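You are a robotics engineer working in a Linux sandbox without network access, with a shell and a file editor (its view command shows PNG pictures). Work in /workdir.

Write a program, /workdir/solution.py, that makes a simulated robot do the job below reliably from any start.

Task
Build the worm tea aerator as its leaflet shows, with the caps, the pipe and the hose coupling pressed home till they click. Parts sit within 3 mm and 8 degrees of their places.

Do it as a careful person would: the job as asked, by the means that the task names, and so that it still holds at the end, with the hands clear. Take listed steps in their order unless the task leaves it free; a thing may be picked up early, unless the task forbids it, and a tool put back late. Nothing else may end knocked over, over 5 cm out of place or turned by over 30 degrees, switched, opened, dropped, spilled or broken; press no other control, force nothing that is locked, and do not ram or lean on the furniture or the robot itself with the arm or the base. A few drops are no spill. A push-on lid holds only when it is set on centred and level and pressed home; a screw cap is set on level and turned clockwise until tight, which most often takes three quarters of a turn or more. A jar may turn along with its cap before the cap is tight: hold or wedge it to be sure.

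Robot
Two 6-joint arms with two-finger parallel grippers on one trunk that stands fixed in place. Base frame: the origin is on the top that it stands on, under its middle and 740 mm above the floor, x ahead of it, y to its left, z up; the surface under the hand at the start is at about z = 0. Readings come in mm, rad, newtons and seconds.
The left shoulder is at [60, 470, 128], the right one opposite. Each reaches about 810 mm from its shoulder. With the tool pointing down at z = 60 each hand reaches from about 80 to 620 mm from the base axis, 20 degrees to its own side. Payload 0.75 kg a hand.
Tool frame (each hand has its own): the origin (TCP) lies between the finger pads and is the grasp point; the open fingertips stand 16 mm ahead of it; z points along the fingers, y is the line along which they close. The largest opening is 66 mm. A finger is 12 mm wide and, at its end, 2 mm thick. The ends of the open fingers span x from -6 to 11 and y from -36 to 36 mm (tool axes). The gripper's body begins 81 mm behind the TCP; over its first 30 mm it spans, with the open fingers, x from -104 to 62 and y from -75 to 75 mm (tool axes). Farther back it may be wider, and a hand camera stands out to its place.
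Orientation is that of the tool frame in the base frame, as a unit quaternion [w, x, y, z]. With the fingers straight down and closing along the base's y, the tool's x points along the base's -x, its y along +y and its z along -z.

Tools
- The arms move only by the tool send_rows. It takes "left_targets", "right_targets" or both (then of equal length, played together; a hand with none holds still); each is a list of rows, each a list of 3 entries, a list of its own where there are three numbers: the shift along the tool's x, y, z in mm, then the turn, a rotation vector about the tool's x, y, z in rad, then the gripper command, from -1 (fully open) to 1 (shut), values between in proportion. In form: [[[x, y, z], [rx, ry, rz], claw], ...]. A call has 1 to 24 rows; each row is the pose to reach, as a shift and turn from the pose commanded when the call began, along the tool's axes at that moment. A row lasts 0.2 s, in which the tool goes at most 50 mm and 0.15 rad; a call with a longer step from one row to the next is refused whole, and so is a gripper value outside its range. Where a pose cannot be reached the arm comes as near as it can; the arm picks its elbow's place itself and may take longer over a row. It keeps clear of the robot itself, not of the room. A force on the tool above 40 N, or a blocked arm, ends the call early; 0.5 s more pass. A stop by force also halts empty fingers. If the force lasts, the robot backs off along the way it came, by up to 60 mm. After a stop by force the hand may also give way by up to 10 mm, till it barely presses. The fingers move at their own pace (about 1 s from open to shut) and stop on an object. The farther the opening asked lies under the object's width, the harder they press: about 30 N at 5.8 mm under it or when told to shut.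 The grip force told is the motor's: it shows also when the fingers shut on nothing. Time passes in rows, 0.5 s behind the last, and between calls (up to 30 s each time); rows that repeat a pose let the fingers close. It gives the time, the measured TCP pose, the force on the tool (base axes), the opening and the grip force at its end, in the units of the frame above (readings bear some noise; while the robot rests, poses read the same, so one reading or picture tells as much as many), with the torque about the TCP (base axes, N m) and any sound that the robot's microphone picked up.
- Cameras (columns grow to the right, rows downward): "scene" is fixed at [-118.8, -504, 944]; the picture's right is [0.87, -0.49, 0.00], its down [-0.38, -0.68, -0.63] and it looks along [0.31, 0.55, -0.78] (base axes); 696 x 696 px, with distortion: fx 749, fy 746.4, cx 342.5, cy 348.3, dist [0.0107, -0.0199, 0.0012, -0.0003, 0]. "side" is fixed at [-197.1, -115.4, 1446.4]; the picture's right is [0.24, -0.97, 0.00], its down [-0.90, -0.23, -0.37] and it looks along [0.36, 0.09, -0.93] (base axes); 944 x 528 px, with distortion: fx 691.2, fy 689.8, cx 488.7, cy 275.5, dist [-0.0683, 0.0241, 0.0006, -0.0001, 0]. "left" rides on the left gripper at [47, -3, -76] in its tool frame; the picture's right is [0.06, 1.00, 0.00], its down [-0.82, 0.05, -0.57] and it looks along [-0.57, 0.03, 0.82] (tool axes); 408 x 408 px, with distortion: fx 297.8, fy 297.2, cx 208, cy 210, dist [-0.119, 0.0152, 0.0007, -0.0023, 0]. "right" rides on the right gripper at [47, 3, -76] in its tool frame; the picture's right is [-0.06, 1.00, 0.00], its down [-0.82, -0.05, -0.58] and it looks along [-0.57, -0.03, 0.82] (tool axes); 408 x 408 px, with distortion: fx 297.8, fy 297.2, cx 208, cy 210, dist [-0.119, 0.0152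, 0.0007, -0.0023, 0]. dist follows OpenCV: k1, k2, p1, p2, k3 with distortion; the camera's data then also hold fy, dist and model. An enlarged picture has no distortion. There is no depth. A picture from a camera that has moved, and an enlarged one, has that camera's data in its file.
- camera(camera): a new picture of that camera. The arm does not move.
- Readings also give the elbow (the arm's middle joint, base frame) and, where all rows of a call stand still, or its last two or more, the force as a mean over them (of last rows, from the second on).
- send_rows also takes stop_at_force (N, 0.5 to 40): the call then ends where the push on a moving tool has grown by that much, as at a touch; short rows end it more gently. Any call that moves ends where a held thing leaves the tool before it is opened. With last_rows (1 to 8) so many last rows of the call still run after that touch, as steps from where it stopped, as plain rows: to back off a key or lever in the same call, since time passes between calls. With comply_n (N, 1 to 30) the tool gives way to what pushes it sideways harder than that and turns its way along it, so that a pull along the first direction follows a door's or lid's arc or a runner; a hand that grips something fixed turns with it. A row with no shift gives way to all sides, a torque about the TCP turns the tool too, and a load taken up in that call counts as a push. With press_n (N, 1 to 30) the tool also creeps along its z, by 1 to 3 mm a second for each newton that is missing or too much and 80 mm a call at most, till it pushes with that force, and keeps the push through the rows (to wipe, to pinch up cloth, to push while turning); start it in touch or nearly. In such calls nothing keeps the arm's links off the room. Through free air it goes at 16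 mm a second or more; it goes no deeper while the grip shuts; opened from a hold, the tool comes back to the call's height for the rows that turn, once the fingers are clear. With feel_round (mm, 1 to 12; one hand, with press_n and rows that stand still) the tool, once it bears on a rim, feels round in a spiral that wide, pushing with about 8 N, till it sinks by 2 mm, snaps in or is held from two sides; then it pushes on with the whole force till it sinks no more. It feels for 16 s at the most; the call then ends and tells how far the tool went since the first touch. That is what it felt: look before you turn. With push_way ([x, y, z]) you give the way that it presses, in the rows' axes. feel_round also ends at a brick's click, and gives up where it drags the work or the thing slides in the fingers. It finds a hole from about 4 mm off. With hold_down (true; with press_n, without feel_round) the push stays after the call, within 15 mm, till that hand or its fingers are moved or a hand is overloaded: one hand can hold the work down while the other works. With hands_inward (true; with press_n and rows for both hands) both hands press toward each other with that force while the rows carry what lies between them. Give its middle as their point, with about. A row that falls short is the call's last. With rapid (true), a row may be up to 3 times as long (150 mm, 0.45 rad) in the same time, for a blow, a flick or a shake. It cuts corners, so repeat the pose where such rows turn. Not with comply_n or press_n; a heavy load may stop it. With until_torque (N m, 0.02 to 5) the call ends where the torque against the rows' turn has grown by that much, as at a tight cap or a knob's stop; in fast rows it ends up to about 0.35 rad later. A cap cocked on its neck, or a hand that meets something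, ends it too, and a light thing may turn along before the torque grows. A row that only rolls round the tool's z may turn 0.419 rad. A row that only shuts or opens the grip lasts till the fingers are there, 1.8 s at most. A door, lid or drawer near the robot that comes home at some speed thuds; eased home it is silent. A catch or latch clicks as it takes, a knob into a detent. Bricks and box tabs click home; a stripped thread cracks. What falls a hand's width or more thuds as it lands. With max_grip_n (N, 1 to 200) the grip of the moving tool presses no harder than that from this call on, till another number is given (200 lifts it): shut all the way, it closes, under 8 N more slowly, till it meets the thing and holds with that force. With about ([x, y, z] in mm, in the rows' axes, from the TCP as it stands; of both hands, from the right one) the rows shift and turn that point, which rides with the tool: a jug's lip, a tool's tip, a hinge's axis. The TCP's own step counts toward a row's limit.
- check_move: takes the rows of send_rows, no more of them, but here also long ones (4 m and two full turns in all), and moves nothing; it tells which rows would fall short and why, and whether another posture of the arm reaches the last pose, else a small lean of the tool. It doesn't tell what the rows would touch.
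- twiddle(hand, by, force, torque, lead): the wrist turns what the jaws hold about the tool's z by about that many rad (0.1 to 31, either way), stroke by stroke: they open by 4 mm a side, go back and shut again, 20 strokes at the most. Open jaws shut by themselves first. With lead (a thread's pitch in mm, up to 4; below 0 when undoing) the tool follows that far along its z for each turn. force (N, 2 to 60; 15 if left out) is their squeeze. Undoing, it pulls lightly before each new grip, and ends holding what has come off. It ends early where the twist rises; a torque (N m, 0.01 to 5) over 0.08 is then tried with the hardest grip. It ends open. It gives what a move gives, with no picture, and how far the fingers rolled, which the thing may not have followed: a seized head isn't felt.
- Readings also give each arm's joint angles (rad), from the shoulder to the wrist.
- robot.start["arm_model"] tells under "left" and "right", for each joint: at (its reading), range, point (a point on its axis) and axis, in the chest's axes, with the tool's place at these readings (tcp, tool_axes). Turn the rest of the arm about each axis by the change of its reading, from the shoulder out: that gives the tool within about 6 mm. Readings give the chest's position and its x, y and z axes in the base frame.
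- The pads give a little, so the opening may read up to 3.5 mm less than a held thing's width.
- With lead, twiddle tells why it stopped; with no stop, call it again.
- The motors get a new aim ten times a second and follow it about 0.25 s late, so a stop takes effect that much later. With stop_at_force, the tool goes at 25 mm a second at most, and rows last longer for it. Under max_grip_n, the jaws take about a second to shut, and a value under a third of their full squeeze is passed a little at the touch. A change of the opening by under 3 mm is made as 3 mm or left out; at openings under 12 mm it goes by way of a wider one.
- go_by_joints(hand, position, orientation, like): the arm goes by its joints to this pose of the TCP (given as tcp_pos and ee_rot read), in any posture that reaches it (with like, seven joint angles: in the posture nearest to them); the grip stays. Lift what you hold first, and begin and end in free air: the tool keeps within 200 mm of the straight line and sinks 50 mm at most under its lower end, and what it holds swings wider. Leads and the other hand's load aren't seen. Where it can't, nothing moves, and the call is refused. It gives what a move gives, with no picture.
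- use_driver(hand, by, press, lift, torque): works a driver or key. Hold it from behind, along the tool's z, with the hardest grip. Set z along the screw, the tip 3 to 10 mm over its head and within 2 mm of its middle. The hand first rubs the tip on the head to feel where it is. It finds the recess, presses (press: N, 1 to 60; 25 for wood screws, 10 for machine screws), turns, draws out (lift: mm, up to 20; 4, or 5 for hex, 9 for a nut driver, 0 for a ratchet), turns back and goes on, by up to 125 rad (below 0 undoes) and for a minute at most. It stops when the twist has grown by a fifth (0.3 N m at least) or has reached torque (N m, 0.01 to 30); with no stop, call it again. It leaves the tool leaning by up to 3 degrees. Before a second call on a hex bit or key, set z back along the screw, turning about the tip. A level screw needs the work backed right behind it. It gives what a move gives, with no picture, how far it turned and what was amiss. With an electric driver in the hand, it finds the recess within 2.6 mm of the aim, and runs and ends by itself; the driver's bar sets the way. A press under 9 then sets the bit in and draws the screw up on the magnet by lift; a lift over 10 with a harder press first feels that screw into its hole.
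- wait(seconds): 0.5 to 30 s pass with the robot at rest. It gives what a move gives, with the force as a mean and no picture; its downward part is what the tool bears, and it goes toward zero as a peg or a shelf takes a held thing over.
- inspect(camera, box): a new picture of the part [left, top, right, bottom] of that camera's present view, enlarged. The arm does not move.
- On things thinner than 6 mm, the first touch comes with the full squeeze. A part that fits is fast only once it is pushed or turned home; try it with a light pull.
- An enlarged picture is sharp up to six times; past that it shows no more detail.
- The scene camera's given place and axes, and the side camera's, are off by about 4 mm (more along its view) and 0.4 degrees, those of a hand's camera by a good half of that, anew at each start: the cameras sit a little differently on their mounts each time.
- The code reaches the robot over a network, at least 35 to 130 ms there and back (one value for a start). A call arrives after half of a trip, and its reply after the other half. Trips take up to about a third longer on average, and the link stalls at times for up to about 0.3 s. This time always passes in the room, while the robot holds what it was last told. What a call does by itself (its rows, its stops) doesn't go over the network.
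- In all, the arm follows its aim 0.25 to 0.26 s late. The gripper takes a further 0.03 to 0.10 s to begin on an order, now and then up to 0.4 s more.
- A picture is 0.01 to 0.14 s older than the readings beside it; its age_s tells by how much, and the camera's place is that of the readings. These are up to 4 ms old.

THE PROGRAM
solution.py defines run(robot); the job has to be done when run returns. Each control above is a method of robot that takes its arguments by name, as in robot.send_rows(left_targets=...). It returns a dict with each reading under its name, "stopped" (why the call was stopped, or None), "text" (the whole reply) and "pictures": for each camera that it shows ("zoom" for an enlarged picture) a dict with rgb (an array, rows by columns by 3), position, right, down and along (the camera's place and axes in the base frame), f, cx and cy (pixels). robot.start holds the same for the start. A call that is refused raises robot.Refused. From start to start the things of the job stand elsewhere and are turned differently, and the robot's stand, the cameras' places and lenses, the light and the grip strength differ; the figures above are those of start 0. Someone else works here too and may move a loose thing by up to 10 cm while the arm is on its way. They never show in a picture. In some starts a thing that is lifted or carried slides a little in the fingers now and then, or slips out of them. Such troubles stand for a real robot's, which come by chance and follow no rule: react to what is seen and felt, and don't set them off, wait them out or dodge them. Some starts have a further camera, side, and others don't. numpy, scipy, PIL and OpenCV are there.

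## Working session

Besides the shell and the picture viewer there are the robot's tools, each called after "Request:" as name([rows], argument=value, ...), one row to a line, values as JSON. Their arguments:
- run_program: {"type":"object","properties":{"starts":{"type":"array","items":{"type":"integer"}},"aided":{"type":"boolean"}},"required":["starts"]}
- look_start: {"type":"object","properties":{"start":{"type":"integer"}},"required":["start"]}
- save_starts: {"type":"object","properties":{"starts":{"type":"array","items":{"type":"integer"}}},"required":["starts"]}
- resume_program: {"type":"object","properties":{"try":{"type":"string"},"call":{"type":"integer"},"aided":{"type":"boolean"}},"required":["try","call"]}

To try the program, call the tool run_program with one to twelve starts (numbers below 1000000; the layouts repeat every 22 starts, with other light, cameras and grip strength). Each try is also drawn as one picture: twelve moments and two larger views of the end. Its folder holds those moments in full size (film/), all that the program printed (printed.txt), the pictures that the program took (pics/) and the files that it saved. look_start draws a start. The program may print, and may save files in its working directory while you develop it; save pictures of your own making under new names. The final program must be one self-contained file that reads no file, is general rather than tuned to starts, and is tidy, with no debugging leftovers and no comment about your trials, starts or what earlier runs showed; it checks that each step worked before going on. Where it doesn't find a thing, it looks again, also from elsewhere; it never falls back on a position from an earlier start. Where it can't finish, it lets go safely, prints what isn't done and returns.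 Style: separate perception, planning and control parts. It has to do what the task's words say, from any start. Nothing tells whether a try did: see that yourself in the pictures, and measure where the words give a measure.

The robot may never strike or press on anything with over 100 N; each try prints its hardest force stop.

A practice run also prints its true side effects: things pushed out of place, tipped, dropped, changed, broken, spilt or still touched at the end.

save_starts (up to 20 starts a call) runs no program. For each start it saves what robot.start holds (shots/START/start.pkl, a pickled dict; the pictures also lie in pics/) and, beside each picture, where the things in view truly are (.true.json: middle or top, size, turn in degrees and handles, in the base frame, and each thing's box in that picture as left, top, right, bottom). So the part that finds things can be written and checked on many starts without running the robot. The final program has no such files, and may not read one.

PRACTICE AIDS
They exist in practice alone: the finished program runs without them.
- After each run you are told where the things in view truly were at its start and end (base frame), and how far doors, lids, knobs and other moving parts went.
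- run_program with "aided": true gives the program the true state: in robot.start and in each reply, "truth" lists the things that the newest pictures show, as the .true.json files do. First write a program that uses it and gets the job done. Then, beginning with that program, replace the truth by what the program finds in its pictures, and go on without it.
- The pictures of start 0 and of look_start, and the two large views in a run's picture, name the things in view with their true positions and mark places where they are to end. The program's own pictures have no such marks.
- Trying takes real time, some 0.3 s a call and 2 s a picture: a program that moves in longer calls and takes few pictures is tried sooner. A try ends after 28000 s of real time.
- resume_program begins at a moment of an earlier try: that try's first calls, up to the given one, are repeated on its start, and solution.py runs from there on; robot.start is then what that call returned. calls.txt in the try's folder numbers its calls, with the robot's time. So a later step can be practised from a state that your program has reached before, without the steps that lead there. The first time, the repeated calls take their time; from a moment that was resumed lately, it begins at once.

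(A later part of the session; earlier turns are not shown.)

```bash
cd /workdir && cat src/k_scene.py src/j_spot.py
```

```text
from j_spot import *  # DEV

# ======================================================================================
# Perception: all that is known of the bench
# ======================================================================================

SEARCH_ORDER = (BASKET, STONE, COUPLING, COLLAR, LID, CAP, GASKET)      # tall parts hide low ones
LEAST_MERIT = {BASKET: 0.85}
POT = Shape((0, 0, 'orange', [(0, 0), (28, 0), (38, 60), (0, 60)]))
ARM_FOOT = ((0, 106, 55), (0.9, 109, 45), (-0.9, 109, 45), (math.pi / 2, 100, 40))      # an octagon, as four boxes
ROBOT_BODY = [column(0, 0, 55, 700, margin=6)] + [column(60, y, 78, 150, margin=6) for y in (-470, 470)] + [
    Block(pose(turn_z(heading), (60, y, 42)), (length, width, 43), margin=4)
    for y in (-470, 470) for heading, length, width in ARM_FOOT]


def footprint(view, shape, frame):
    return cv2.dilate(silhouette(view, shape, frame), np.ones((5, 5), np.uint8)) > 0


def resized(mask, view):
    return cv2.resize(mask.astype(np.uint8), (view.width, view.height), interpolation=cv2.INTER_NEAREST) > 0


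class Part:
    def __init__(self, kind, frame, sharpness=0.0):
        self.kind, self.sharpness = kind, sharpness
        self.frame = self.last_seen = frame
        self.sightings, self.failures, self.tried_grasps = [], 0, []

    @property
    def frame(self):
        return self._frame

    @frame.setter
    def frame(self, frame):
        axis = frame[:3, 2]
        self._frame = axis_pose(frame[:3, 3], -axis if self.kind.either_way and axis[2] < 0 else axis)

    @property
    def middle(self):
        return self.frame[:3, 3]

    @property
    def axis(self):
        return self.frame[:3, 2]

    def blocks(self):
        if self.kind is LID:
            return [Block(self.frame @ pose(None, -7.5 * UP), (LID.radius, 2.5)), Block(self.frame, (LID.width / 2, LID.half))]
        return [Block(self.frame, (self.kind.radius, self.kind.half))]


class Scene:
    def __init__(self):
        self.base = None
        self.boards, self.leaflets, self.pots = [], [], []
        self.loose = []
        self.built, self.base_shape = [], base_shape([])

    def set_built(self, seat, filled=True):
        self.built = [other for other in self.built if other is not seat] + [seat] * filled
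        self.base_shape = base_shape(self.built)

    def parts(self, kind):
        return [part for part in self.loose if part.kind is kind]

    def forget(self, part):
        self.loose = [other for other in self.loose if other is not part]

    def furnish(self, views):
        self.boards, self.leaflets, self.pots = find_boards(views), find_leaflets(views), find_pots(views)

    def floors(self):
        """What parts can rest on, as obstacles."""
        return ([Block(pose(None, -100 * UP), (2000, 2000, 100)), column(*self.base[:2, 3], DECK_RADIUS, DECK)]
                + [board.slab() for board in self.boards])

    def things(self, without=None):
        """All other obstacles."""
        found = ROBOT_BODY + [leaflet_block(leaflet) for leaflet in self.leaflets] + [column(*pot[:2], 44, 70) for pot in self.pots]
        for shape, frame in self.assembly() + [(board.pegs, board.frame) for board in self.boards]:
            found += columns(shape, frame)
        for part in self.loose:
            if part is not without:
                found += part.blocks()
        return found

    def resting(self, part):
        """The part's pose put right by what it must rest on: level if nearly so, and touching table, board or deck."""
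        axis = part.axis
        if abs(axis[2]) > math.cos(6 * DEG):
            axis = UP * np.sign(axis[2])
        elif abs(axis[2]) < math.sin(4 * DEG):
            axis = unit(axis * [1, 1, 0])
        lowest = part.middle[2] - part.kind.depth(axis)
        floors = [DECK] if self.ground(part.middle) == DECK else (
            [BOARD_TOP] * any(board.covers(part.middle, 4) for board in self.boards)
            + [0.0] * (not any(board.covers(part.middle, -part.kind.size) for board in self.boards)))
        rise = min((floor - lowest for floor in floors), key=abs)
        return axis_pose(part.middle + UP * np.clip(rise, -4, 3 if part.kind is PIPE else 12), axis)

    def ground(self, point):
        """Height of what lies under a point; halfway on a board's edge."""
        if norm((point - self.base[:3, 3])[:2]) < DECK_RADIUS:
            return DECK
        return sum(BOARD_TOP / 2 * board.covers(point, border) for board in self.boards for border in (-12, 12))

    def on_bench(self, points):
        """Could a loose part lie at these points?"""
        x, y = points[..., 0], points[..., 1]
        free = (x > -60) & (x < 640) & (np.abs(y) < 640) & (np.hypot(x, y) > 62) & (np.hypot(x - 60, np.abs(y) - 470) > 100)
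        for leaflet in self.leaflets:
            local = carry(inverse(leaflet), points)
            free &= (local[..., 0] < 12) | (np.abs(local[..., 1]) > 245)
        for pot in self.pots:
            free &= np.hypot(x - pot[0], y - pot[1]) > 42
        return free

    def assembly(self):
        """Shape and pose of the base with what is built on it."""
        return [(self.base_shape, self.base)]

    def neighbours(self, point, without=None):
        """Shapes and poses that may hide a part at the point."""
        shapes = [(part.kind.shape, part.frame) for part in self.loose
                  if part is not without and norm((part.middle - point)[:2]) < 3 * part.kind.size + 30]
        shapes += [(board.pegs, board.frame) for board in self.boards if board.covers(point, 30)]
        return shapes + [item for item in self.assembly() if norm((item[1][:3, 3] - point)[:2]) < 150]

    def outlook(self, view):
        """Of a picture: the pixels that show the bench nearby, those that are hidden, and the spot in its middle."""
        grid = np.stack(np.meshgrid(np.arange(4, view.width, 8), np.arange(4, view.height, 8)), -1)
        spots = view.at_height(grid, 12.0).reshape(*grid.shape[:2], 3)
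        near = self.on_bench(spots) & (norm(spots - view.eye, axis=-1) < 1.35 * view.eye[2] + 40)
        hidden = view.covered > 0.5
        for shape, frame in (self.assembly() + [(POT, pose(None, pot)) for pot in self.pots]
                             + [(PIPE_HOLDER, board.frame) for board in self.boards if board.pegs is LARGE_PEGS]):
            hidden |= footprint(view, shape, frame)
        return resized(near, view), hidden, spots[len(spots) // 2, spots.shape[1] // 2]

    def observe(self, view, kinds=SEARCH_ORDER, thorough=False):
        """Bring the loose parts of these kinds up to date with a picture; returns those that it shows."""
        near, hidden, middle = self.outlook(view)
        seen = []
        for kind in SEARCH_ORDER:
            small = coarse(view, kind, view.scale(middle))
            if kind in kinds:
                for pixel in seeds(small, kind, resized(near, small) & ~resized(hidden, small), small.scale(middle)):
                    part = self.spot(view, small, kind, pixel, resized(hidden, small), seen, thorough)
                    if part:
                        seen.append(part)
                        hidden |= footprint(view, kind.shape, part.last_seen)
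            for part in [part for part in self.parts(kind) if part not in seen]:
                if self.is_gone(small, part, resized(hidden, small)):
                    self.forget(part)
                else:
                    hidden |= footprint(view, kind.shape, part.frame)
        return seen

    def spot(self, view, small, kind, pixel, hidden, seen, thorough):
        """The part, known or new, at a pixel of the coarse view; or None."""
        if hidden[pixel[1], pixel[0]]:
            return None
        point = small.at_height(pixel, 5 + kind.half)[0]
        same = [part for part in self.parts(kind) if part not in seen]
        known = min(same, key=lambda part: norm(part.middle - point), default=None)
        if known and norm((known.middle - point)[:2]) > kind.size + 6:
            known = None
        patch = Patch(small, kind, pixel, (2 if kind is COUPLING else 1.6) * kind.size * small.scale(point), hidden)
        fit = identify(view, patch, self.ground(point), self.neighbours(point, known), known and known.frame, thorough)
        if not fit:
            return None
        whole = silhouette(small, kind.shape, fit.frame)
        shown = (whole & ~hidden).sum() / max(whole.sum(), 1) * view.shows(kind.corners(fit.frame)).mean()
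        mark(view, kind.name, fit.frame, fit.score, fit.overlap, fit.merit, shown)  # DEV
        if fit.merit < LEAST_MERIT.get(kind, 0.9) or shown < 0.6 or not self.on_bench(fit.frame[:3, 3]):
            return None
        sharpness = view.scale(point) ** 0.5 * shown ** 2 * fit.merit ** 2
        part = known or Part(kind, fit.frame)
        if sharpness > 0.8 * part.sharpness or norm(part.middle - fit.frame[:3, 3]) > 12:
            part.frame, part.sharpness = fit.frame, sharpness
        part.last_seen = fit.frame
        part.sightings.append(Sighting(view, fit))
        if not known:
            self.loose.append(part)
        return part

    def is_gone(self, view, part, hidden):
        """Does the picture show the part's place bare?"""
        whole = silhouette(view, part.kind.shape, part.frame) > 0
        shown = whole & ~hidden
        if not view.shows(part.middle, 12) or shown.sum() <= 0.6 * whole.sum():
            return False
        return colour_layer(view, part.kind)[shown].mean() < 0.15

    def follow(self, view, part, slack=4.0):
        """Is the part still where it was, to `slack` mm? Its pose is then taken from this picture."""
        others = self.neighbours(part.middle, part)
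        fit = refine(view, part.kind, part.frame, others, 1.5 if part.kind is BASKET else slack, tilt=0.08)
        fit = polish(view, part.kind, fit, others, slack, loyalty=0.015)
        mark(view, part.kind.name, fit.frame, fit.score, fit.count)  # DEV
        note('   follow', fit.score, fit.outline_score, fit.count, fit.frame[:3, 3] - part.middle)  # DEV
        if max(fit.score, fit.outline_score - 0.05) < 0.45 or fit.count < 25:
            return False
        part.frame, part.sharpness = fit.frame, view.scale(part.middle) ** 0.5 * 1.5
        return True

    def refit_base(self, view, without=None, doubt=6.0):
        """The base's pose as this picture has it; it is expected within about `doubt` mm of where it was."""
        shape = base_shape([seat for seat in self.built if seat is not without]) if without else self.base_shape
        first = float(np.clip(5 * view.scale(self.base[:3, 3] + UP * 70), 5, 20))
        belief = (self.base, firmness([doubt, doubt, 1.5], [0.006, 0.006, 0.008]))
        fit = Fit([view], shape, self.base, (first, first, 0.7 * first, 0.45 * first, 3, 2, 2), belief)
        mark(view, 'base', fit.frame, fit.score, fit.count, shape)  # DEV
        note('   base', fit.score, fit.count, difference(fit.frame, self.base) * [1, 1, 1, 57, 57, 57])  # DEV
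        if fit.score < 0.45 or fit.count < 20:
            raise Lost('the base is not where it was')
        self.base = levelled(fit.frame)
        return fit.frame

    def find_base(self, view):
        """Search a wide picture for the base, which may have been moved. Returns whether it shows."""
        fits = [fit_base(view, self.base_shape, self.base), search_base(view, self.base_shape)]
        fit = max(filter(None, fits), key=lambda fit: fit.score, default=None)
        if fit:
            options = [fit.frame @ pose(turn_z(k * math.pi / 2)) for k in range(4)]
            scores = [Fit([view], self.base_shape, frame, (2,)).score - 0.03 * norm(difference(frame, self.base)[3:])
                      for frame in options]
            self.base = levelled(options[int(np.argmax(scores))])
        return fit is not None

    def find_pipe(self, views, expected=False):
        """Look for the pipe in its holder, where it may be `expected` even if it hardly shows; else for a fallen one."""
        for board in self.boards:
            if board.pegs is LARGE_PEGS and not self.parts(PIPE):
                frame = pose(None, carry(board.frame, HOLDER + UP * (BOARD_TOP + PIPE.half)))
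                fit = Fit(views, PIPE.shape, frame, (6, 4, 3, 2), (frame, firmness([4, 4, 1], 0.03)),
                          self.neighbours(frame[:3, 3]))
                note('   pipe', fit.score, fit.count, difference(fit.frame, frame) * [1, 1, 1, 57, 57, 57])  # DEV
                if expected or fit.score > 0.45 and fit.count > 30:
                    self.loose.append(Part(PIPE, fit.frame))
        for view in views:
            near, hidden, middle = self.outlook(view)
            if self.parts(PIPE) or not (near & ~hidden).any():
                continue
            fits = [refine(view, PIPE, guess, self.neighbours(guess[:3, 3]), slack=7.0, tilt=0.12)
                    for guess in fallen_pipes(view, near & ~hidden, view.scale(middle), self.ground)]
            fits = [fit for fit in fits if fit.count > 60 * view.scale(fit.frame[:3, 3]) and 2 < fit.frame[2, 3] < 110]
            for fit in fits: mark(view, 'pipe', fit.frame, fit.even_score, fit.score, fit.count)  # DEV
            fit = max(fits, key=lambda fit: fit.even_score, default=None)
            if fit and fit.even_score > 0.7:
                self.loose.append(Part(PIPE, fit.frame))

    def calibrate(self, arms, base_sightings):
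        """Correct the arms' readings by the base and by the parts, which stand on known heights."""
        parts = [part for part in self.loose if part.sightings]
        marks = [(self.base, [30, 30, 0.1, 0.001, 0.001, 0.3], base_sightings)]
        for part in parts:
            ground = self.ground(part.middle)
            if abs(part.axis[2]) > math.cos(8 * DEG) and ground in (0, BOARD_TOP):
                marks.append((pose(None, [*part.middle[:2], ground + part.kind.half]), [30, 30, 0.3, 0, 0, 0], part.sightings))
            else:
                marks.append((pose(None, part.middle), [30, 30, 8, 0, 0, 0], part.sightings))
        base, *frames = calibrate(arms, marks)
        self.base = levelled(base)
        for part, frame in zip(parts, frames):
            part.frame = axis_pose(frame[:3, 3], part.axis)
from i_furniture import *  # DEV

# ======================================================================================
# Perception: finding a part in a picture
# ======================================================================================


def resting_axes(kind):
    """Ways in which a part may have come to rest: upright, propped up, lying and upside down."""
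    propped = [unit(UP + 0.4 * level(k * math.pi / 3)) for k in range(6)]
    lying = [level(k * math.pi / 8) for k in range(8)]
    axes = [UP] + propped + lying
    return axes if kind.either_way else axes + [-axis for axis in axes]


def colour_layer(view, kind):
    if kind is COUPLING:
        return cv2.morphologyEx(view.paint('brass'), cv2.MORPH_CLOSE, np.ones((9, 9), np.uint8))
    if kind is GASKET:
        return view.paint('rubber')
    return view.paint('mesh' if kind is BASKET else kind.paint)


def coarse(view, kind, scale):
    """The view at a size that suits the search for this kind."""
    return view.reduced((1.1 if kind is BASKET else 2.2) / scale)


def filled(mask):
    contours = cv2.findContours(mask.astype(np.uint8), cv2.RETR_EXTERNAL, cv2.CHAIN_APPROX_SIMPLE)[0]
    return cv2.drawContours(np.zeros(mask.shape, np.uint8), contours, -1, 1, -1)


class Patch:
    """The pixels of a kind's colour around one place, holes filled, and those that nothing hides."""

    def __init__(self, view, kind, pixel, radius, hidden):
        self.view, self.kind = view, kind
        near = cv2.circle(np.zeros(hidden.shape, np.uint8), (int(pixel[0]), int(pixel[1])), int(radius), 1, -1)
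        self.open = near & ~hidden
        self.mask = filled(self.open & (colour_layer(view, kind) > 0.45)) & self.open
        count, labels, stats, middles = cv2.connectedComponentsWithStats(self.mask)
        self.middle = np.array(pixel, float)
        if count > 1:
            best = 1 + np.argmax(stats[1:, 4] / (1 + (norm(middles[1:] - pixel, axis=1) / radius * 3) ** 2))
            self.mask, self.middle = (labels == best).astype(np.uint8), middles[best]

    def outline(self, frame):
        return silhouette(self.view, self.kind.shape, frame) & self.open

    def overlap(self, frame):
        outline = self.outline(frame)
        return cv2.countNonZero(outline & self.mask) / max(cv2.countNonZero(outline | self.mask), 1)

    def guess(self, axis, ground):
        """The part with this axis, resting at the given height, laid over the patch."""
        z, pixel = ground + self.kind.depth(axis), self.middle
        for _ in range(2):
            frame = axis_pose(self.view.at_height(pixel, z)[0], axis)
            moments = cv2.moments(self.outline(frame), True)
            if moments['m00']:
                pixel = pixel + self.middle - np.array([moments['m10'], moments['m01']]) / moments['m00']
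        return axis_pose(self.view.at_height(pixel, z)[0], axis)


def refine(view, kind, frame, others, slack=4.0, tilt=0.3):
    """Fit a part from a guess that may be `slack` mm off."""
    first = float(np.clip(slack * view.scale(frame[:3, 3]), 4, 24))
    spans = [span for span in (first, 0.7 * first, 0.45 * first, 0.25 * first) if span > 3.2] + [3, 2]
    belief = (frame, firmness([2 * slack, 2 * slack, slack], tilt))
    return Fit([view], kind.shape, frame, spans, belief, others)


def polish(view, kind, fit, others, reach=6.0, loyalty=0.0):
    """The basket's rings lie so close that a fit may rest on the wrong ones: try shifted fits, at `loyalty` a mm."""
    start = fit.frame
    for _ in range(2 if kind is BASKET else 0):
        fits = [refine(view, kind, frame, others, 1.5, 0.1) for frame in alignments(view, kind.shape, fit.frame, reach, others)]
        fit = max([fit] + fits, key=lambda fit: fit.score - loyalty * norm(fit.frame[:3, 3] - start[:3, 3]))
    return fit


def identify(view, patch, ground, others, known=None, thorough=False):
    """The pose that best explains a patch of the (coarse) view: its fit, with `overlap` and `merit` added."""
    kind = patch.kind

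    def judged(guess, likely):
        fit = refine(patch.view, kind, guess, others)
        if view is not patch.view:
            fit = refine(view, kind, fit.frame, others, slack=1.2, tilt=0.1)
        if kind is BASKET and likely:
            fits = [polish(view, kind, start, others) for start in (fit, refine(view, kind, guess, others, 1.5, 0.03))]
            fit = max(fits, key=lambda fit: fit.score)
        fit.overlap = patch.overlap(fit.frame)
        afloat = max(abs(fit.frame[2, 3] - kind.depth(fit.frame[:3, 2]) - ground) - 9, 0)
        fit.merit = fit.score + 0.5 * fit.overlap - 0.02 * afloat
        return fit

    fits = [] if known is None else [judged(known, True)]
    if fits and fits[0].score > 0.75 and fits[0].overlap > 0.8 and not thorough:
        return fits[0]
    guesses = [patch.guess(axis, ground) for axis in resting_axes(kind)]
    overlaps = np.array([patch.overlap(guess) + 0.1 * (abs(guess[2, 2]) > 0.99) for guess in guesses])
    if overlaps.max() < 0.5 and not fits:
        return None
    tried = []
    for index in np.argsort(-overlaps):
        if len(tried) < (10 if thorough else 6) and all(guesses[index][:3, 2] @ axis < 0.97 for axis in tried):
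            fits.append(judged(guesses[index], index == 0))
            tried.append(guesses[index][:3, 2])
    most = max(fit.count for fit in fits) + 1
    best = max(fits, key=lambda fit: fit.merit - fit.score + (fit.support - 0.35 * fit.count) / most)
    return max(best, judged(best.frame, True), key=lambda fit: fit.merit) if kind is BASKET else best


def seeds(view, kind, free, scale):
    """Pixels amid patches of the kind's colour that are about as large as the part, the best first."""
    size = kind.radius * scale
    mask = filled(free & (colour_layer(view, kind) > 0.45))
    width = cv2.distanceTransform(cv2.copyMakeBorder(mask, 1, 1, 1, 1, cv2.BORDER_CONSTANT), cv2.DIST_L2, 3)[1:-1, 1:-1]
    least = 0.5 * min(kind.radius, kind.half + 4) * scale
    wide = cv2.dilate((width > 1.9 * size).astype(np.uint8), np.ones((int(5 * size) | 1,) * 2, np.uint8))
    width, found = cv2.GaussianBlur(width * (1 - wide), (0, 0), 1.5), []
    while width.max() > least and len(found) < 8:
        row, column = np.unravel_index(np.argmax(width), width.shape)
        found.append(np.array([column, row]))
        cv2.circle(width, (int(column), int(row)), int(1.3 * size), 0, -1)
    return found


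def fallen_pipes(view, free, scale, ground):
    """Guesses at a lying pipe, one from each end of each long, pale bar among the free pixels."""
    light = view.tone.min(2)
    around = cv2.morphologyEx(light, cv2.MORPH_OPEN, cv2.getStructuringElement(cv2.MORPH_ELLIPSE, (int(26 * scale) | 1,) * 2))
    pale = (free & (light > 1.12 * around) & (light > 0.9 * np.median(light[free])) & (view.paint('grey') > 0.3)).astype(np.uint8)
    pale = cv2.morphologyEx(pale, cv2.MORPH_OPEN, np.ones((max(int(4 * scale), 2),) * 2, np.uint8))
    for contour in cv2.findContours(pale, cv2.RETR_EXTERNAL, cv2.CHAIN_APPROX_NONE)[0]:
        corners = cv2.boxPoints(cv2.minAreaRect(contour))
        corners = np.roll(corners, int(norm(corners[0] - corners[1]) > norm(corners[1] - corners[2])), 0)
        ends = view.at_height([corners[:2].mean(0), corners[2:].mean(0)], 20.0)
        ends = [view.at_height(view.pixels(end), ground(end) + PIPE.radius)[0] for end in ends]
        if 70 < norm(ends[0] - ends[1]) < 200 and norm(corners[0] - corners[1]) < 28 * scale:
            for end, other in (ends, ends[::-1]):
                yield axis_pose(end + unit(other - end) * PIPE.half, other - end)
```

```bash
cd /workdir && cat tr.sh; cat lg.py; ./tr.sh 015_start14 560 200 | head -120
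```

```text
#!/bin/bash
# tr.sh run_start [from_time] : condensed trace
grep -E "survey|take|staging|set down|done|TROUBLE|heard|searched|pushed" runs/$1/trace.txt | sed 's/  */ /g' | awk -v t=${2:-0} '$1>=t' | cut -c1-${3:-130}
"""lg.py run v1 v2 ... : overlays of logged fits"""
from meas import *
import n_job as J
from n_job import *
KN={st[0].kind.name:st[0].kind for st in STEPS}
class Run:
    def __init__(s,name):
        s.dir=glob.glob('/workdir/runs/'+name)[0]; s.L=pickle.load(open(s.dir+'/log.pkl','rb'))
        s.files=[f for f in sorted(glob.glob(s.dir+'/pics/*.png'),key=lambda f:int(os.path.basename(f).split('_')[0])) if not os.path.basename(f).startswith('000_')]
    def view(s,i):
        e=s.L['views'][i]; v=View(dict(e['pic'],rgb=np.array(Image.open(s.files[i]).convert('RGB'))),e['bench'])
        v.frame,v.tool,v.gap,v.marks,v.truth,v.read_q,v.side=e['frame'],e['tool'],e['gap'],e['marks'],e['truth'],e['read_q'],e['side']
        cover_fingers(v,v.tool,v.gap); return v
    def shape(s,m):
        if m[0]=='base':
            return Shape(*m[4]) if isinstance(m[4],list) else base_shape([])
        return KN[m[0].replace('held ','')].shape
    def overlay(s,i,up=1):
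        v=s.view(i); im=cv2.resize(v.rgb,None,fx=up,fy=up,interpolation=cv2.INTER_CUBIC)
        for m in v.marks: draw(v,s.shape(m),m[1],im,up)
        return im,'%d '%i+' '.join('%s %.2f'%(m[0][:4],m[2]) for m in v.marks)[:50]
if __name__=='__main__':
    R=None; out=[]
    for a in sys.argv[1:]:
        if 'start' in a: R=Run(a)
        elif a[0]=='r': out.append((R.view(int(a[1:])).rgb,a))
        else: out.append(R.overlay(int(a)))
    mont([o[0] for o in out],'tmp/m.png',min(len(out),4),408 if len(out)<5 else 360,[o[1] for o in out])
 568.8 c303 v88 set down [139.86 179.21 13.18] [1. 0.02 0.01] force [1. 0.4 9.5]
 571.7 c305 v88 take cap [263.83 482.8 8.95] [0.01 0. 1. ] left lean 10.00 cost 0.65 
 607.7 c323 v92 [left send_rows] heard: snap
 614.2 c328 v93 done cap True 1.37
 614.2 c328 v93 take cap [139.86 179.21 13.18] [1. 0.02 0.01] left lean 45.00 cost 3.29 
 656.9 c349 v97 [left send_rows] heard: snap
 666.0 c354 v98 done cap True 0.74
 666.0 c354 v98 take pipe [ 433.2 -276.15 91.54] [ 0. -0.01 1. ] right lean 0.00 cost 0.00 staging
 695.7 c367 v102 TROUBLE Trouble the straight way leaves the reach
 706.4 c371 v103 set down [201.88 -97.63 81.48] [-0.02 -0.05 1. ] force [1.3 3.4 0.5]
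 710.4 c373 v103 take pipe [201.88 -97.63 81.48] [-0.02 -0.05 1. ] right lean 30.00 cost 2.82 
 718.0 c377 v105 TROUBLE Missing the pipe is not where it was
 723.1 c379 v106 searched []
 728.5 c381 v107 searched []
 733.8 c383 v108 searched []
 737.9 c385 v109 searched []
 744.1 c387 v110 searched []
 751.6 c389 v111 searched []
 760.0 c392 v112 searched []
 763.2 c394 v113 searched []
 766.1 c396 v114 searched []
 773.3 c399 v115 searched []
 781.4 c401 v116 searched []
 785.6 c403 v117 searched []
 793.9 c406 v118 searched []
 798.1 c408 v119 searched []
 801.7 c410 v120 searched []
 809.3 c413 v121 searched []
 821.4 c417 v122 searched []
 831.0 c421 v123 searched []
 835.5 c423 v124 searched []
 841.9 c426 v125 searched []
 845.6 c428 v126 searched []
 856.2 c432 v127 searched []
 871.4 c437 v128 searched []
 882.4 c441 v129 searched []
 887.1 c443 v130 searched []
 895.2 c445 v131 searched []
 895.2 c445 v131 TROUBLE Trouble no pipe is to be seen
 905.7 c448 v132 searched []
 912.1 c450 v133 searched []
 919.9 c453 v134 searched []
 932.9 c456 v135 searched []
 936.6 c458 v136 searched []
 940.4 c460 v137 searched []
 950.6 c463 v138 searched []
 956.2 c465 v139 searched []
 966.1 c468 v140 searched []
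 979.0 c472 v141 searched []
 982.8 c474 v142 searched [(80, 31, 2)]
 982.8 c474 v142 take pipe [80.46 31.12 2.26] [-0.36 -0.93 0.03] NO PLAN staging
 994.7 c478 v144 take pipe [79.77 31.12 2.8 ] [-0.39 -0.92 0.03] NO PLAN staging
1003.0 c480 v145 take pipe [81.76 28.38 3.56] [-0.38 -0.92 0.05] NO PLAN staging
1006.0 c482 v146 take pipe [81.85 28.48 4.98] [-0.37 -0.92 0.07] NO PLAN staging
1014.4 c486 v148 TROUBLE Missing the pipe is not where it was
1021.9 c488 v149 searched []
1028.0 c490 v150 searched []
1037.3 c493 v151 searched []
1045.6 c496 v152 searched []
1050.2 c498 v153 searched []
1053.4 c500 v154 searched []
1058.6 c502 v155 searched []
1061.8 c504 v156 searched []
1065.4 c506 v157 searched []
1077.0 c510 v158 searched []
1083.5 c512 v159 searched []
1093.9 c515 v160 searched []
1104.2 c518 v161 searched []
1108.5 c520 v162 searched []
1117.3 c523 v163 searched []
1128.9 c527 v164 searched []
1143.3 c532 v165 searched []
1155.4 c536 v166 searched []
1158.9 c538 v167 searched []
1169.1 c541 v168 searched []
1172.2 c543 v169 searched []
1183.2 c547 v170 searched []
1198.5 c552 v171 searched []
1211.7 c556 v172 searched [(437, -275, 92)]
1211.7 c556 v172 take pipe [ 436.74 -274.83 91.77] [-0.02 0.01 1. ] right lean 30.00 cost 2.82 
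1231.5 c560 v174 TROUBLE Missing the pipe is not where it was
1237.2 c562 v175 searched []
1243.6 c564 v176 searched []
1252.9 c567 v177 searched [(437, -270, 92)]
1252.9 c567 v177 take pipe [ 437.34 -269.88 91.56] [-0. -0.02 1. ] right lean 30.00 cost 2.82 
1264.1 c571 v179 TROUBLE Missing the pipe is not where it was
1269.1 c573 v180 searched []
1283.6 c576 v181 searched []
1289.9 c578 v182 searched []
1300.1 c581 v183 searched []
1306.0 c583 v184 searched []
1311.6 c585 v185 searched []
1323.6 c589 v186 searched []
1336.0 c593 v187 searched []
1349.3 c597 v188 searched []
1364.0 c602 v189 searched []
1373.7 c605 v190 searched []
1378.2 c607 v191 searched []
1394.3 c612 v192 searched []
1407.6 c616 v193 searched []
1420.4 c619 v194 searched []
1431.1 c622 v195 searched []
1445.3 c626 v196 searched []
1457.3 c630 v197 searched []
1464.1 c632 v198 searched []
1474.2 c635 v199 searched []
1477.4 c637 v200 searched []
1492.1 c642 v201 searched []
1510.4 c647 v202 searched []
1523.8 c651 v203 searched []
1534.0 c654 v204 searched [(437, -275, 91)]
1534.0 c654 v204 take pipe [ 436.63 -274.83 91.24] [ 0. -0.01 1. ] right lean 30.00 cost 2.82 
1550.0 c658 v206 TROUBLE Missing the pipe is not where it was
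1555.9 c660 v207 searched []
1563.1 c662 v208 searched []
1566.3 c664 v209 searched []
1571.2 c666 v210 searched []
1577.2 c668 v211 searched []
1583.2 c670 v212 searched []
1591.6 c673 v213 searched []
```

```bash
cd /workdir && cat src/e_gripper.py src/devtrace.py; cat plan1.py
```

```text
from d_parts import *  # DEV

WIDE_OPEN = 66.0


class FingerEdges:
    """The fingers' outline as their camera sees it, in the tool frame; fits like a Shape."""
    paints = ['black']
    lines = (((6, 0, 15.5), (-1.7, 0, 15.6), (0, -1, 0), 6),
             ((-2.5, 0.2, 13.5), (-20, 5.1, -35), (0, -1, 0), 40),
             ((8.4, 3.0, 14), (15.25, 17.5, -20), (0.8, 0.4, 0.4), 25))

    def __init__(self, gap):
        found = []
        for start, end, normal, count in self.lines:
            points = np.linspace(start, end, count + 2)[1:-1] + EY * gap / 2
            half = np.c_[points, np.tile(np.r_[unit(np.subtract(end, start)), normal], (count, 1))]
            found += [half, half * np.tile([1, -1, 1], 3)]
        self.found = np.concatenate(found)

    def edges(self, eye, spacing):
        count = len(self.found)
        return self.found[:, :3], self.found[:, 3:6], self.found[:, 6:], np.ones(count, bool), np.zeros(count, int)


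def cover_fingers(view, tool, gap):
    """Mark the pixels that the camera's own fingers hide."""
    blade = [(6, 0, 15.7), (-1.7, 0, 15.7), (8, 2.2, 16), (-1.7, 2.2, 16), (-26, 6.8, -52), (21, 29, -45), (25, 3, -47)]
    knuckle = [(x, t, z) for x, z in ((10, -47), (26, -46), (32, -54), (32, -64), (0, -70)) for t in (2.5, 30)]
    mask = np.zeros((view.height, view.width), np.uint8)
    for piece, side in itertools.product((blade, knuckle), (1, -1)):
        corners = carry(tool, (np.array(piece) + EY * gap / 2) * [1, side, 1])
        local = view.local(corners)
        hull = corners[cv2.convexHull((local[:, :2] / local[:, 2:]).astype(np.float32), returnPoints=False)[:, 0]]
        border = np.concatenate([np.linspace(a, b, 12) for a, b in zip(hull, np.roll(hull, -1, 0))])
        cv2.fillPoly(mask, [view.pixels(border).round().astype(np.int32)], 1)
    margin = 2 * int(1.5 + 0.35 * view.scale(tool[:3, 3])) + 1
    view.covered = cv2.dilate(mask, np.ones((margin, margin), np.uint8)).astype(np.float32)


def finger_balls():
    """Balls (x, y, z, radius) that fill one finger, y counted from its inner face."""
    balls = []
    for z in (15, 12.5, 9.5, 6, 2, -3, -9, -16, -24, -33, -43, -55, -68):
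        back = 16 - z
        radius = min(1.1 + 0.17 * back, 13)
        low, high = max(-2.7 - 0.36 * back, -27) + radius, min(6.8 + 0.33 * back, 32) - radius
        balls += [(x, radius + 0.05 * back, z, radius) for x in np.linspace(low, high, 4)]
    return np.array(balls)


FINGER_BALLS = finger_balls()
BODY_BALLS = np.array(
    [(x, y, -95, 15) for x in (-12, 12) for y in np.linspace(-62, 62, 8)]                   # rail
    + [(53, 0, -84, 13), (35, 0, -92, 10)]                                                  # camera in use
    + [(x, y, z, 15) for x, z in ((-92, -107), (-72, -115), (-94, -118), (-50, -122)) for y in (-10, 10)]
    + [(0, 0, z, 37) for z in (-130, -160, -195)], float)


def hand_balls(gap):
    finger = FINGER_BALLS + [0, gap / 2, 0, 0]
    return np.r_[finger, finger * [1, -1, 1, 1], BODY_BALLS]


class Block:
    """An obstacle: a box, or with two half sizes a cylinder along the frame's z; `margin` is kept from it."""

    def __init__(self, frame, half, margin=0.0):
        self.back, self.half, self.margin = inverse(frame), np.array(half, float), margin
        self.middle, self.size = frame[:3, 3], norm(half) + margin

    def distance(self, points):
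        local = np.abs(carry(self.back, points))
        if len(self.half) == 2:
            local = np.stack([np.hypot(local[..., 0], local[..., 1]), local[..., 2]], -1)
        beyond = local - self.half
        return norm(np.maximum(beyond, 0), axis=-1) + np.minimum(beyond.max(-1), 0) - self.margin


def column(x, y, radius, top, margin=0.0, foot=0.0):
    return Block(pose(None, (x, y, (foot + top) / 2)), (radius, (top - foot) / 2), margin)


def clearance(points, radii, blocks, enough=25.0):
    """Least room around each set of balls (the last axis but one), counted up to `enough`."""
    radii = np.broadcast_to(radii, points.shape[:-1])
    least = np.full(radii.shape, enough)
    low, high = points.reshape(-1, 3).min(0), points.reshape(-1, 3).max(0)
    middles, sizes = np.array([block.middle for block in blocks]), np.array([block.size for block in blocks])
    within = norm(np.clip(middles, low, high) - middles, axis=1) < sizes + radii.max() + enough
    for block in itertools.compress(blocks, within):
        near = ((points - block.middle) ** 2).sum(-1) < (block.size + radii + enough) ** 2
        if near.any():
            least[near] = np.minimum(least[near], block.distance(points[near]) - radii[near])
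    return least.min(-1)


def placed(frames, balls):
    """Centres of the balls for each of several frames."""
    frames = np.asarray(frames)
    return balls[:, :3] @ frames[:, :3, :3].transpose(0, 2, 1) + frames[:, None, :3, 3]
import pickle,time,numpy as np
np.set_printoptions(precision=2,suppress=True,linewidth=170)
LOG=dict(views=[],moves=[],calls=[],notes=[]); NOW=[0.0]; T0=time.time()
import json,os
DEV=json.load(open('/workdir/tmp/dev.json')) if os.path.exists('/workdir/tmp/dev.json') else {}
KNOWN=('stops so far','left_','right_','time_s','chest','left joints','right joints')
def note(*a):
    s=' '.join(('%.2f'%x if isinstance(x,(float,np.floating)) else str(x)) for x in a)
    open('trace.txt','a').write('%6.1f c%d v%d %s\n'%(NOW[0],len(LOG['calls'])+len(LOG['views']),len(LOG['views'])-1,s))
def trace(arm,name,reply):
    NOW[0]=reply.get('time_s',0)
    LOG['calls'].append(dict(side=arm.side,t=NOW[0],read_q=arm.read_q,force=arm.force,gap=arm.gap,squeeze=arm.squeeze,torque=np.array(reply[arm.side+'_ft_torque']),truth=reply.get('truth')))
    extra=[l for l in reply['text'].split('\n') if not l.startswith(KNOWN)]
    if extra: note('   [%s %s] %s'%(arm.side,name,' | '.join(extra)))
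def trace_move(arm,start,last,going,free):
    LOG['moves'].append(dict(side=arm.side,t=NOW[0],start=start,goal=last,q=arm.q,going=going,free=free,trim=arm.lag_trim.copy(),lags=arm.lags(last)))
def trace_view(view,reply):
    pic={k:v for k,v in list(reply['pictures'].values())[0].items() if k!='rgb'}
    view.index=len(LOG['views'])
    LOG['views'].append(dict(side=view.arm.side,pic=pic,bench=view.bench_colour,read_q=view.read_q,gap=view.gap,frame=view.frame,tool=view.tool,truth=reply.get('truth'),marks=[],t=NOW[0]))
def mark(view,name,frame,*rest):
    if hasattr(view,'index') and LOG['views']: LOG['views'][view.index]['marks'].append((name,frame,*[[(x,y,p,pr) for (x,y,pr),p in zip(r.solids,r.paints)] if hasattr(r,'solids') else r for r in rest]))
def dump(**k):
    pickle.dump(dict(LOG,**k),open('log.pkl','wb'))
import cProfile,pstats
PROF=cProfile.Profile(time.process_time) if DEV.get('profile') else None
def dev_start(job):
    if PROF: PROF.enable()
def dev_end(job):
    if PROF: PROF.disable(); PROF.dump_stats('prof.out')
    note('END cpu %.0f real %.0f'%(time.process_time(),time.time()-T0))
    dump(arms={a.side: (a.errors, a.mount_error, a.told_mount) for a in job.arms})
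from det import *
from l_grasp import *
def scene(s):
    f='tmp/scene%d.pkl'%s
    if not os.path.exists(f):
        sc,V,arms,t=build(s)
        sg=[(v,fit_base(v,sc.base_shape,sc.base,20)) for v in V if v.tag in('base','find')]
        sc.calibrate(list(arms.values()),[Sighting(v,f,True) for v,f in sg if f])
        for v in V: arms[v.side].place_view(v)
        S=[v for v in V if v.tag in('survey','find')]
        pickle.dump(dict(base=sc.base,boards=[(b.frame,b.pegs is LARGE_PEGS) for b in find_boards(S)],leaf=find_leaflets(S),pots=find_pots(S),loose=[(p.kind.name,p.frame) for p in sc.loose],arms={k:(a.errors,a.mount_error,a.told_mount) for k,a in arms.items()}),open(f,'wb'))
    D=pickle.load(open(f,'rb')); sc=Scene(); K={st[0].kind.name:st[0].kind for st in STEPS}
    sc.base,sc.leaflets,sc.pots=D['base'],D['leaf'],D['pots']; sc.boards=[Board(f,LARGE_PEGS if l else SMALL_PEGS) for f,l in D['boards']]
    sc.loose=[Part(K[n],f) for n,f in D['loose'] if abs(f[1,3])<590]
    sc.loose+=[Part(PIPE,pose(None,carry(b.frame,HOLDER)+UP*91.5)) for b in sc.boards if b.pegs is LARGE_PEGS]
    class R:
        start=start(s); Refused=ValueError; check_move=staticmethod(lambda **k:{"text":""})
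    arms=[Arm(R,k) for k in('left','right')]
    for a in arms:
        a.errors,a.mount_error,a.told_mount=D['arms'][a.side]
        a.read_q=a.kinematics.posture(pose(tool_axes(0,-10*DEG),a.kinematics.shoulder*[1,1,0]+[220,0,270]))
    return sc,arms
if __name__=='__main__':
  for s in map(int,sys.argv[1:]):
    sc,arms=scene(s); P=Planner(sc,arms); t=time.time(); out=[]
    for seats in STEPS:
        kind=seats[0].kind; o=[]
        for seat in sorted(seats,key=lambda st:-norm(carry(sc.base,st.frame[:3,3])-arms[0].kinematics.shoulder)):
            parts=[p for p in sc.loose if p.kind is kind]
            pl=P.direct(parts,seat)
            if pl is None: o.append('NONE(%s)'%','.join('%d'%(angle_between(p.axis,UP)/DEG) for p in parts)); parts and sc.loose.remove(max(parts,key=lambda p:angle_between(p.axis,UP)))
            else:
                sc.loose.remove(pl.part); pu=P.seating(pl.arm,seat,pl.grip)
                o.append('%s l%d c%.1f d%d'%(pl.arm.side[0],round(pl.lean/DEG),pl.cost,pu.drop))
            sc.set_built(seat)
        out.append(kind.name[:4]+': '+', '.join(o))
    print(s,'%.0fs'%(time.time()-t),' | '.join(out))
```

```bash
cd /workdir && awk '$1>=665 && $1<=720' runs/015_start14/trace.txt | cut -c1-220; python3 lg.py 015_start14 99 100 101 102 103 104
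```

```text
 666.0 c354 v98    base 0.64 301 [-1.45  0.89  0.77 -0.02  0.11 -0.13]
 666.0 c354 v98    check 0.84 0.91 69 [ 0.05 -0.37  0.74  0.09 -0.18 -0.  ]
 666.0 c354 v98 done cap True 0.74
 666.0 c354 v98 take pipe [ 433.2  -276.15   91.54] [ 0.   -0.01  1.  ] right lean 0.00 cost 0.00 staging
 672.8 c357 v99    follow 0.88 0.90 89 [-1.86 -0.12  0.43]
 678.7 c359 v100    follow 0.79 0.83 128 [ 5.48  1.87 -1.96]
 678.7 c359 v100    near look [ 5.48  1.87 -1.49] 0.00 lean 30.00
 680.4 c361 v101    follow 0.79 0.85 127 [0.74 0.24 0.16]
 680.4 c361 v101    near look [ 0.74  0.24 -1.33] 0.00 lean 30.00
 684.5 c363 v101    grasp miss [0.5  0.02 0.57]
 684.5 c363 v101    grasp miss [0.5  0.02 0.57]
 685.8 c364 v101    gap 12.40 squeeze 20.60
 689.8 c365 v101    seating lean 29.97 drop 0.00 q [ 1.03  0.63  0.97  0.    1.02 -0.  ] cost 2.90
 695.7 c367 v102    held 0.53 103 [  9.23  -0.88   2.71   0.37 -10.62  -0.17]
 695.7 c367 v102    base 0.76 274 [ 1.73  1.23  2.46 -0.05 -0.2   0.05]
 695.7 c367 v102    over seat [ 2.11  6.45 12.64]
 695.7 c367 v102 TROUBLE Trouble the straight way leaves the reach
 701.3 c369 v103    held 0.61 111 [ 0.41 -0.26  8.4  -0.15 -3.34  0.05]
 706.4 c371 v103    set down [201.88 -97.63  81.48] [-0.02 -0.05  1.  ] force [1.3 3.4 0.5]
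 710.4 c373 v103 take pipe [201.88 -97.63  81.48] [-0.02 -0.05  1.  ] right lean 30.00 cost 2.82 
 713.0 c375 v104    follow 0.21 0.22 111 [ 1.09 -0.29 -0.01]
 718.0 c377 v105    follow 0.19 0.18 111 [ 0.67 -1.56 -0.24]
 718.0 c377 v105 TROUBLE Missing the pipe is not where it was
```

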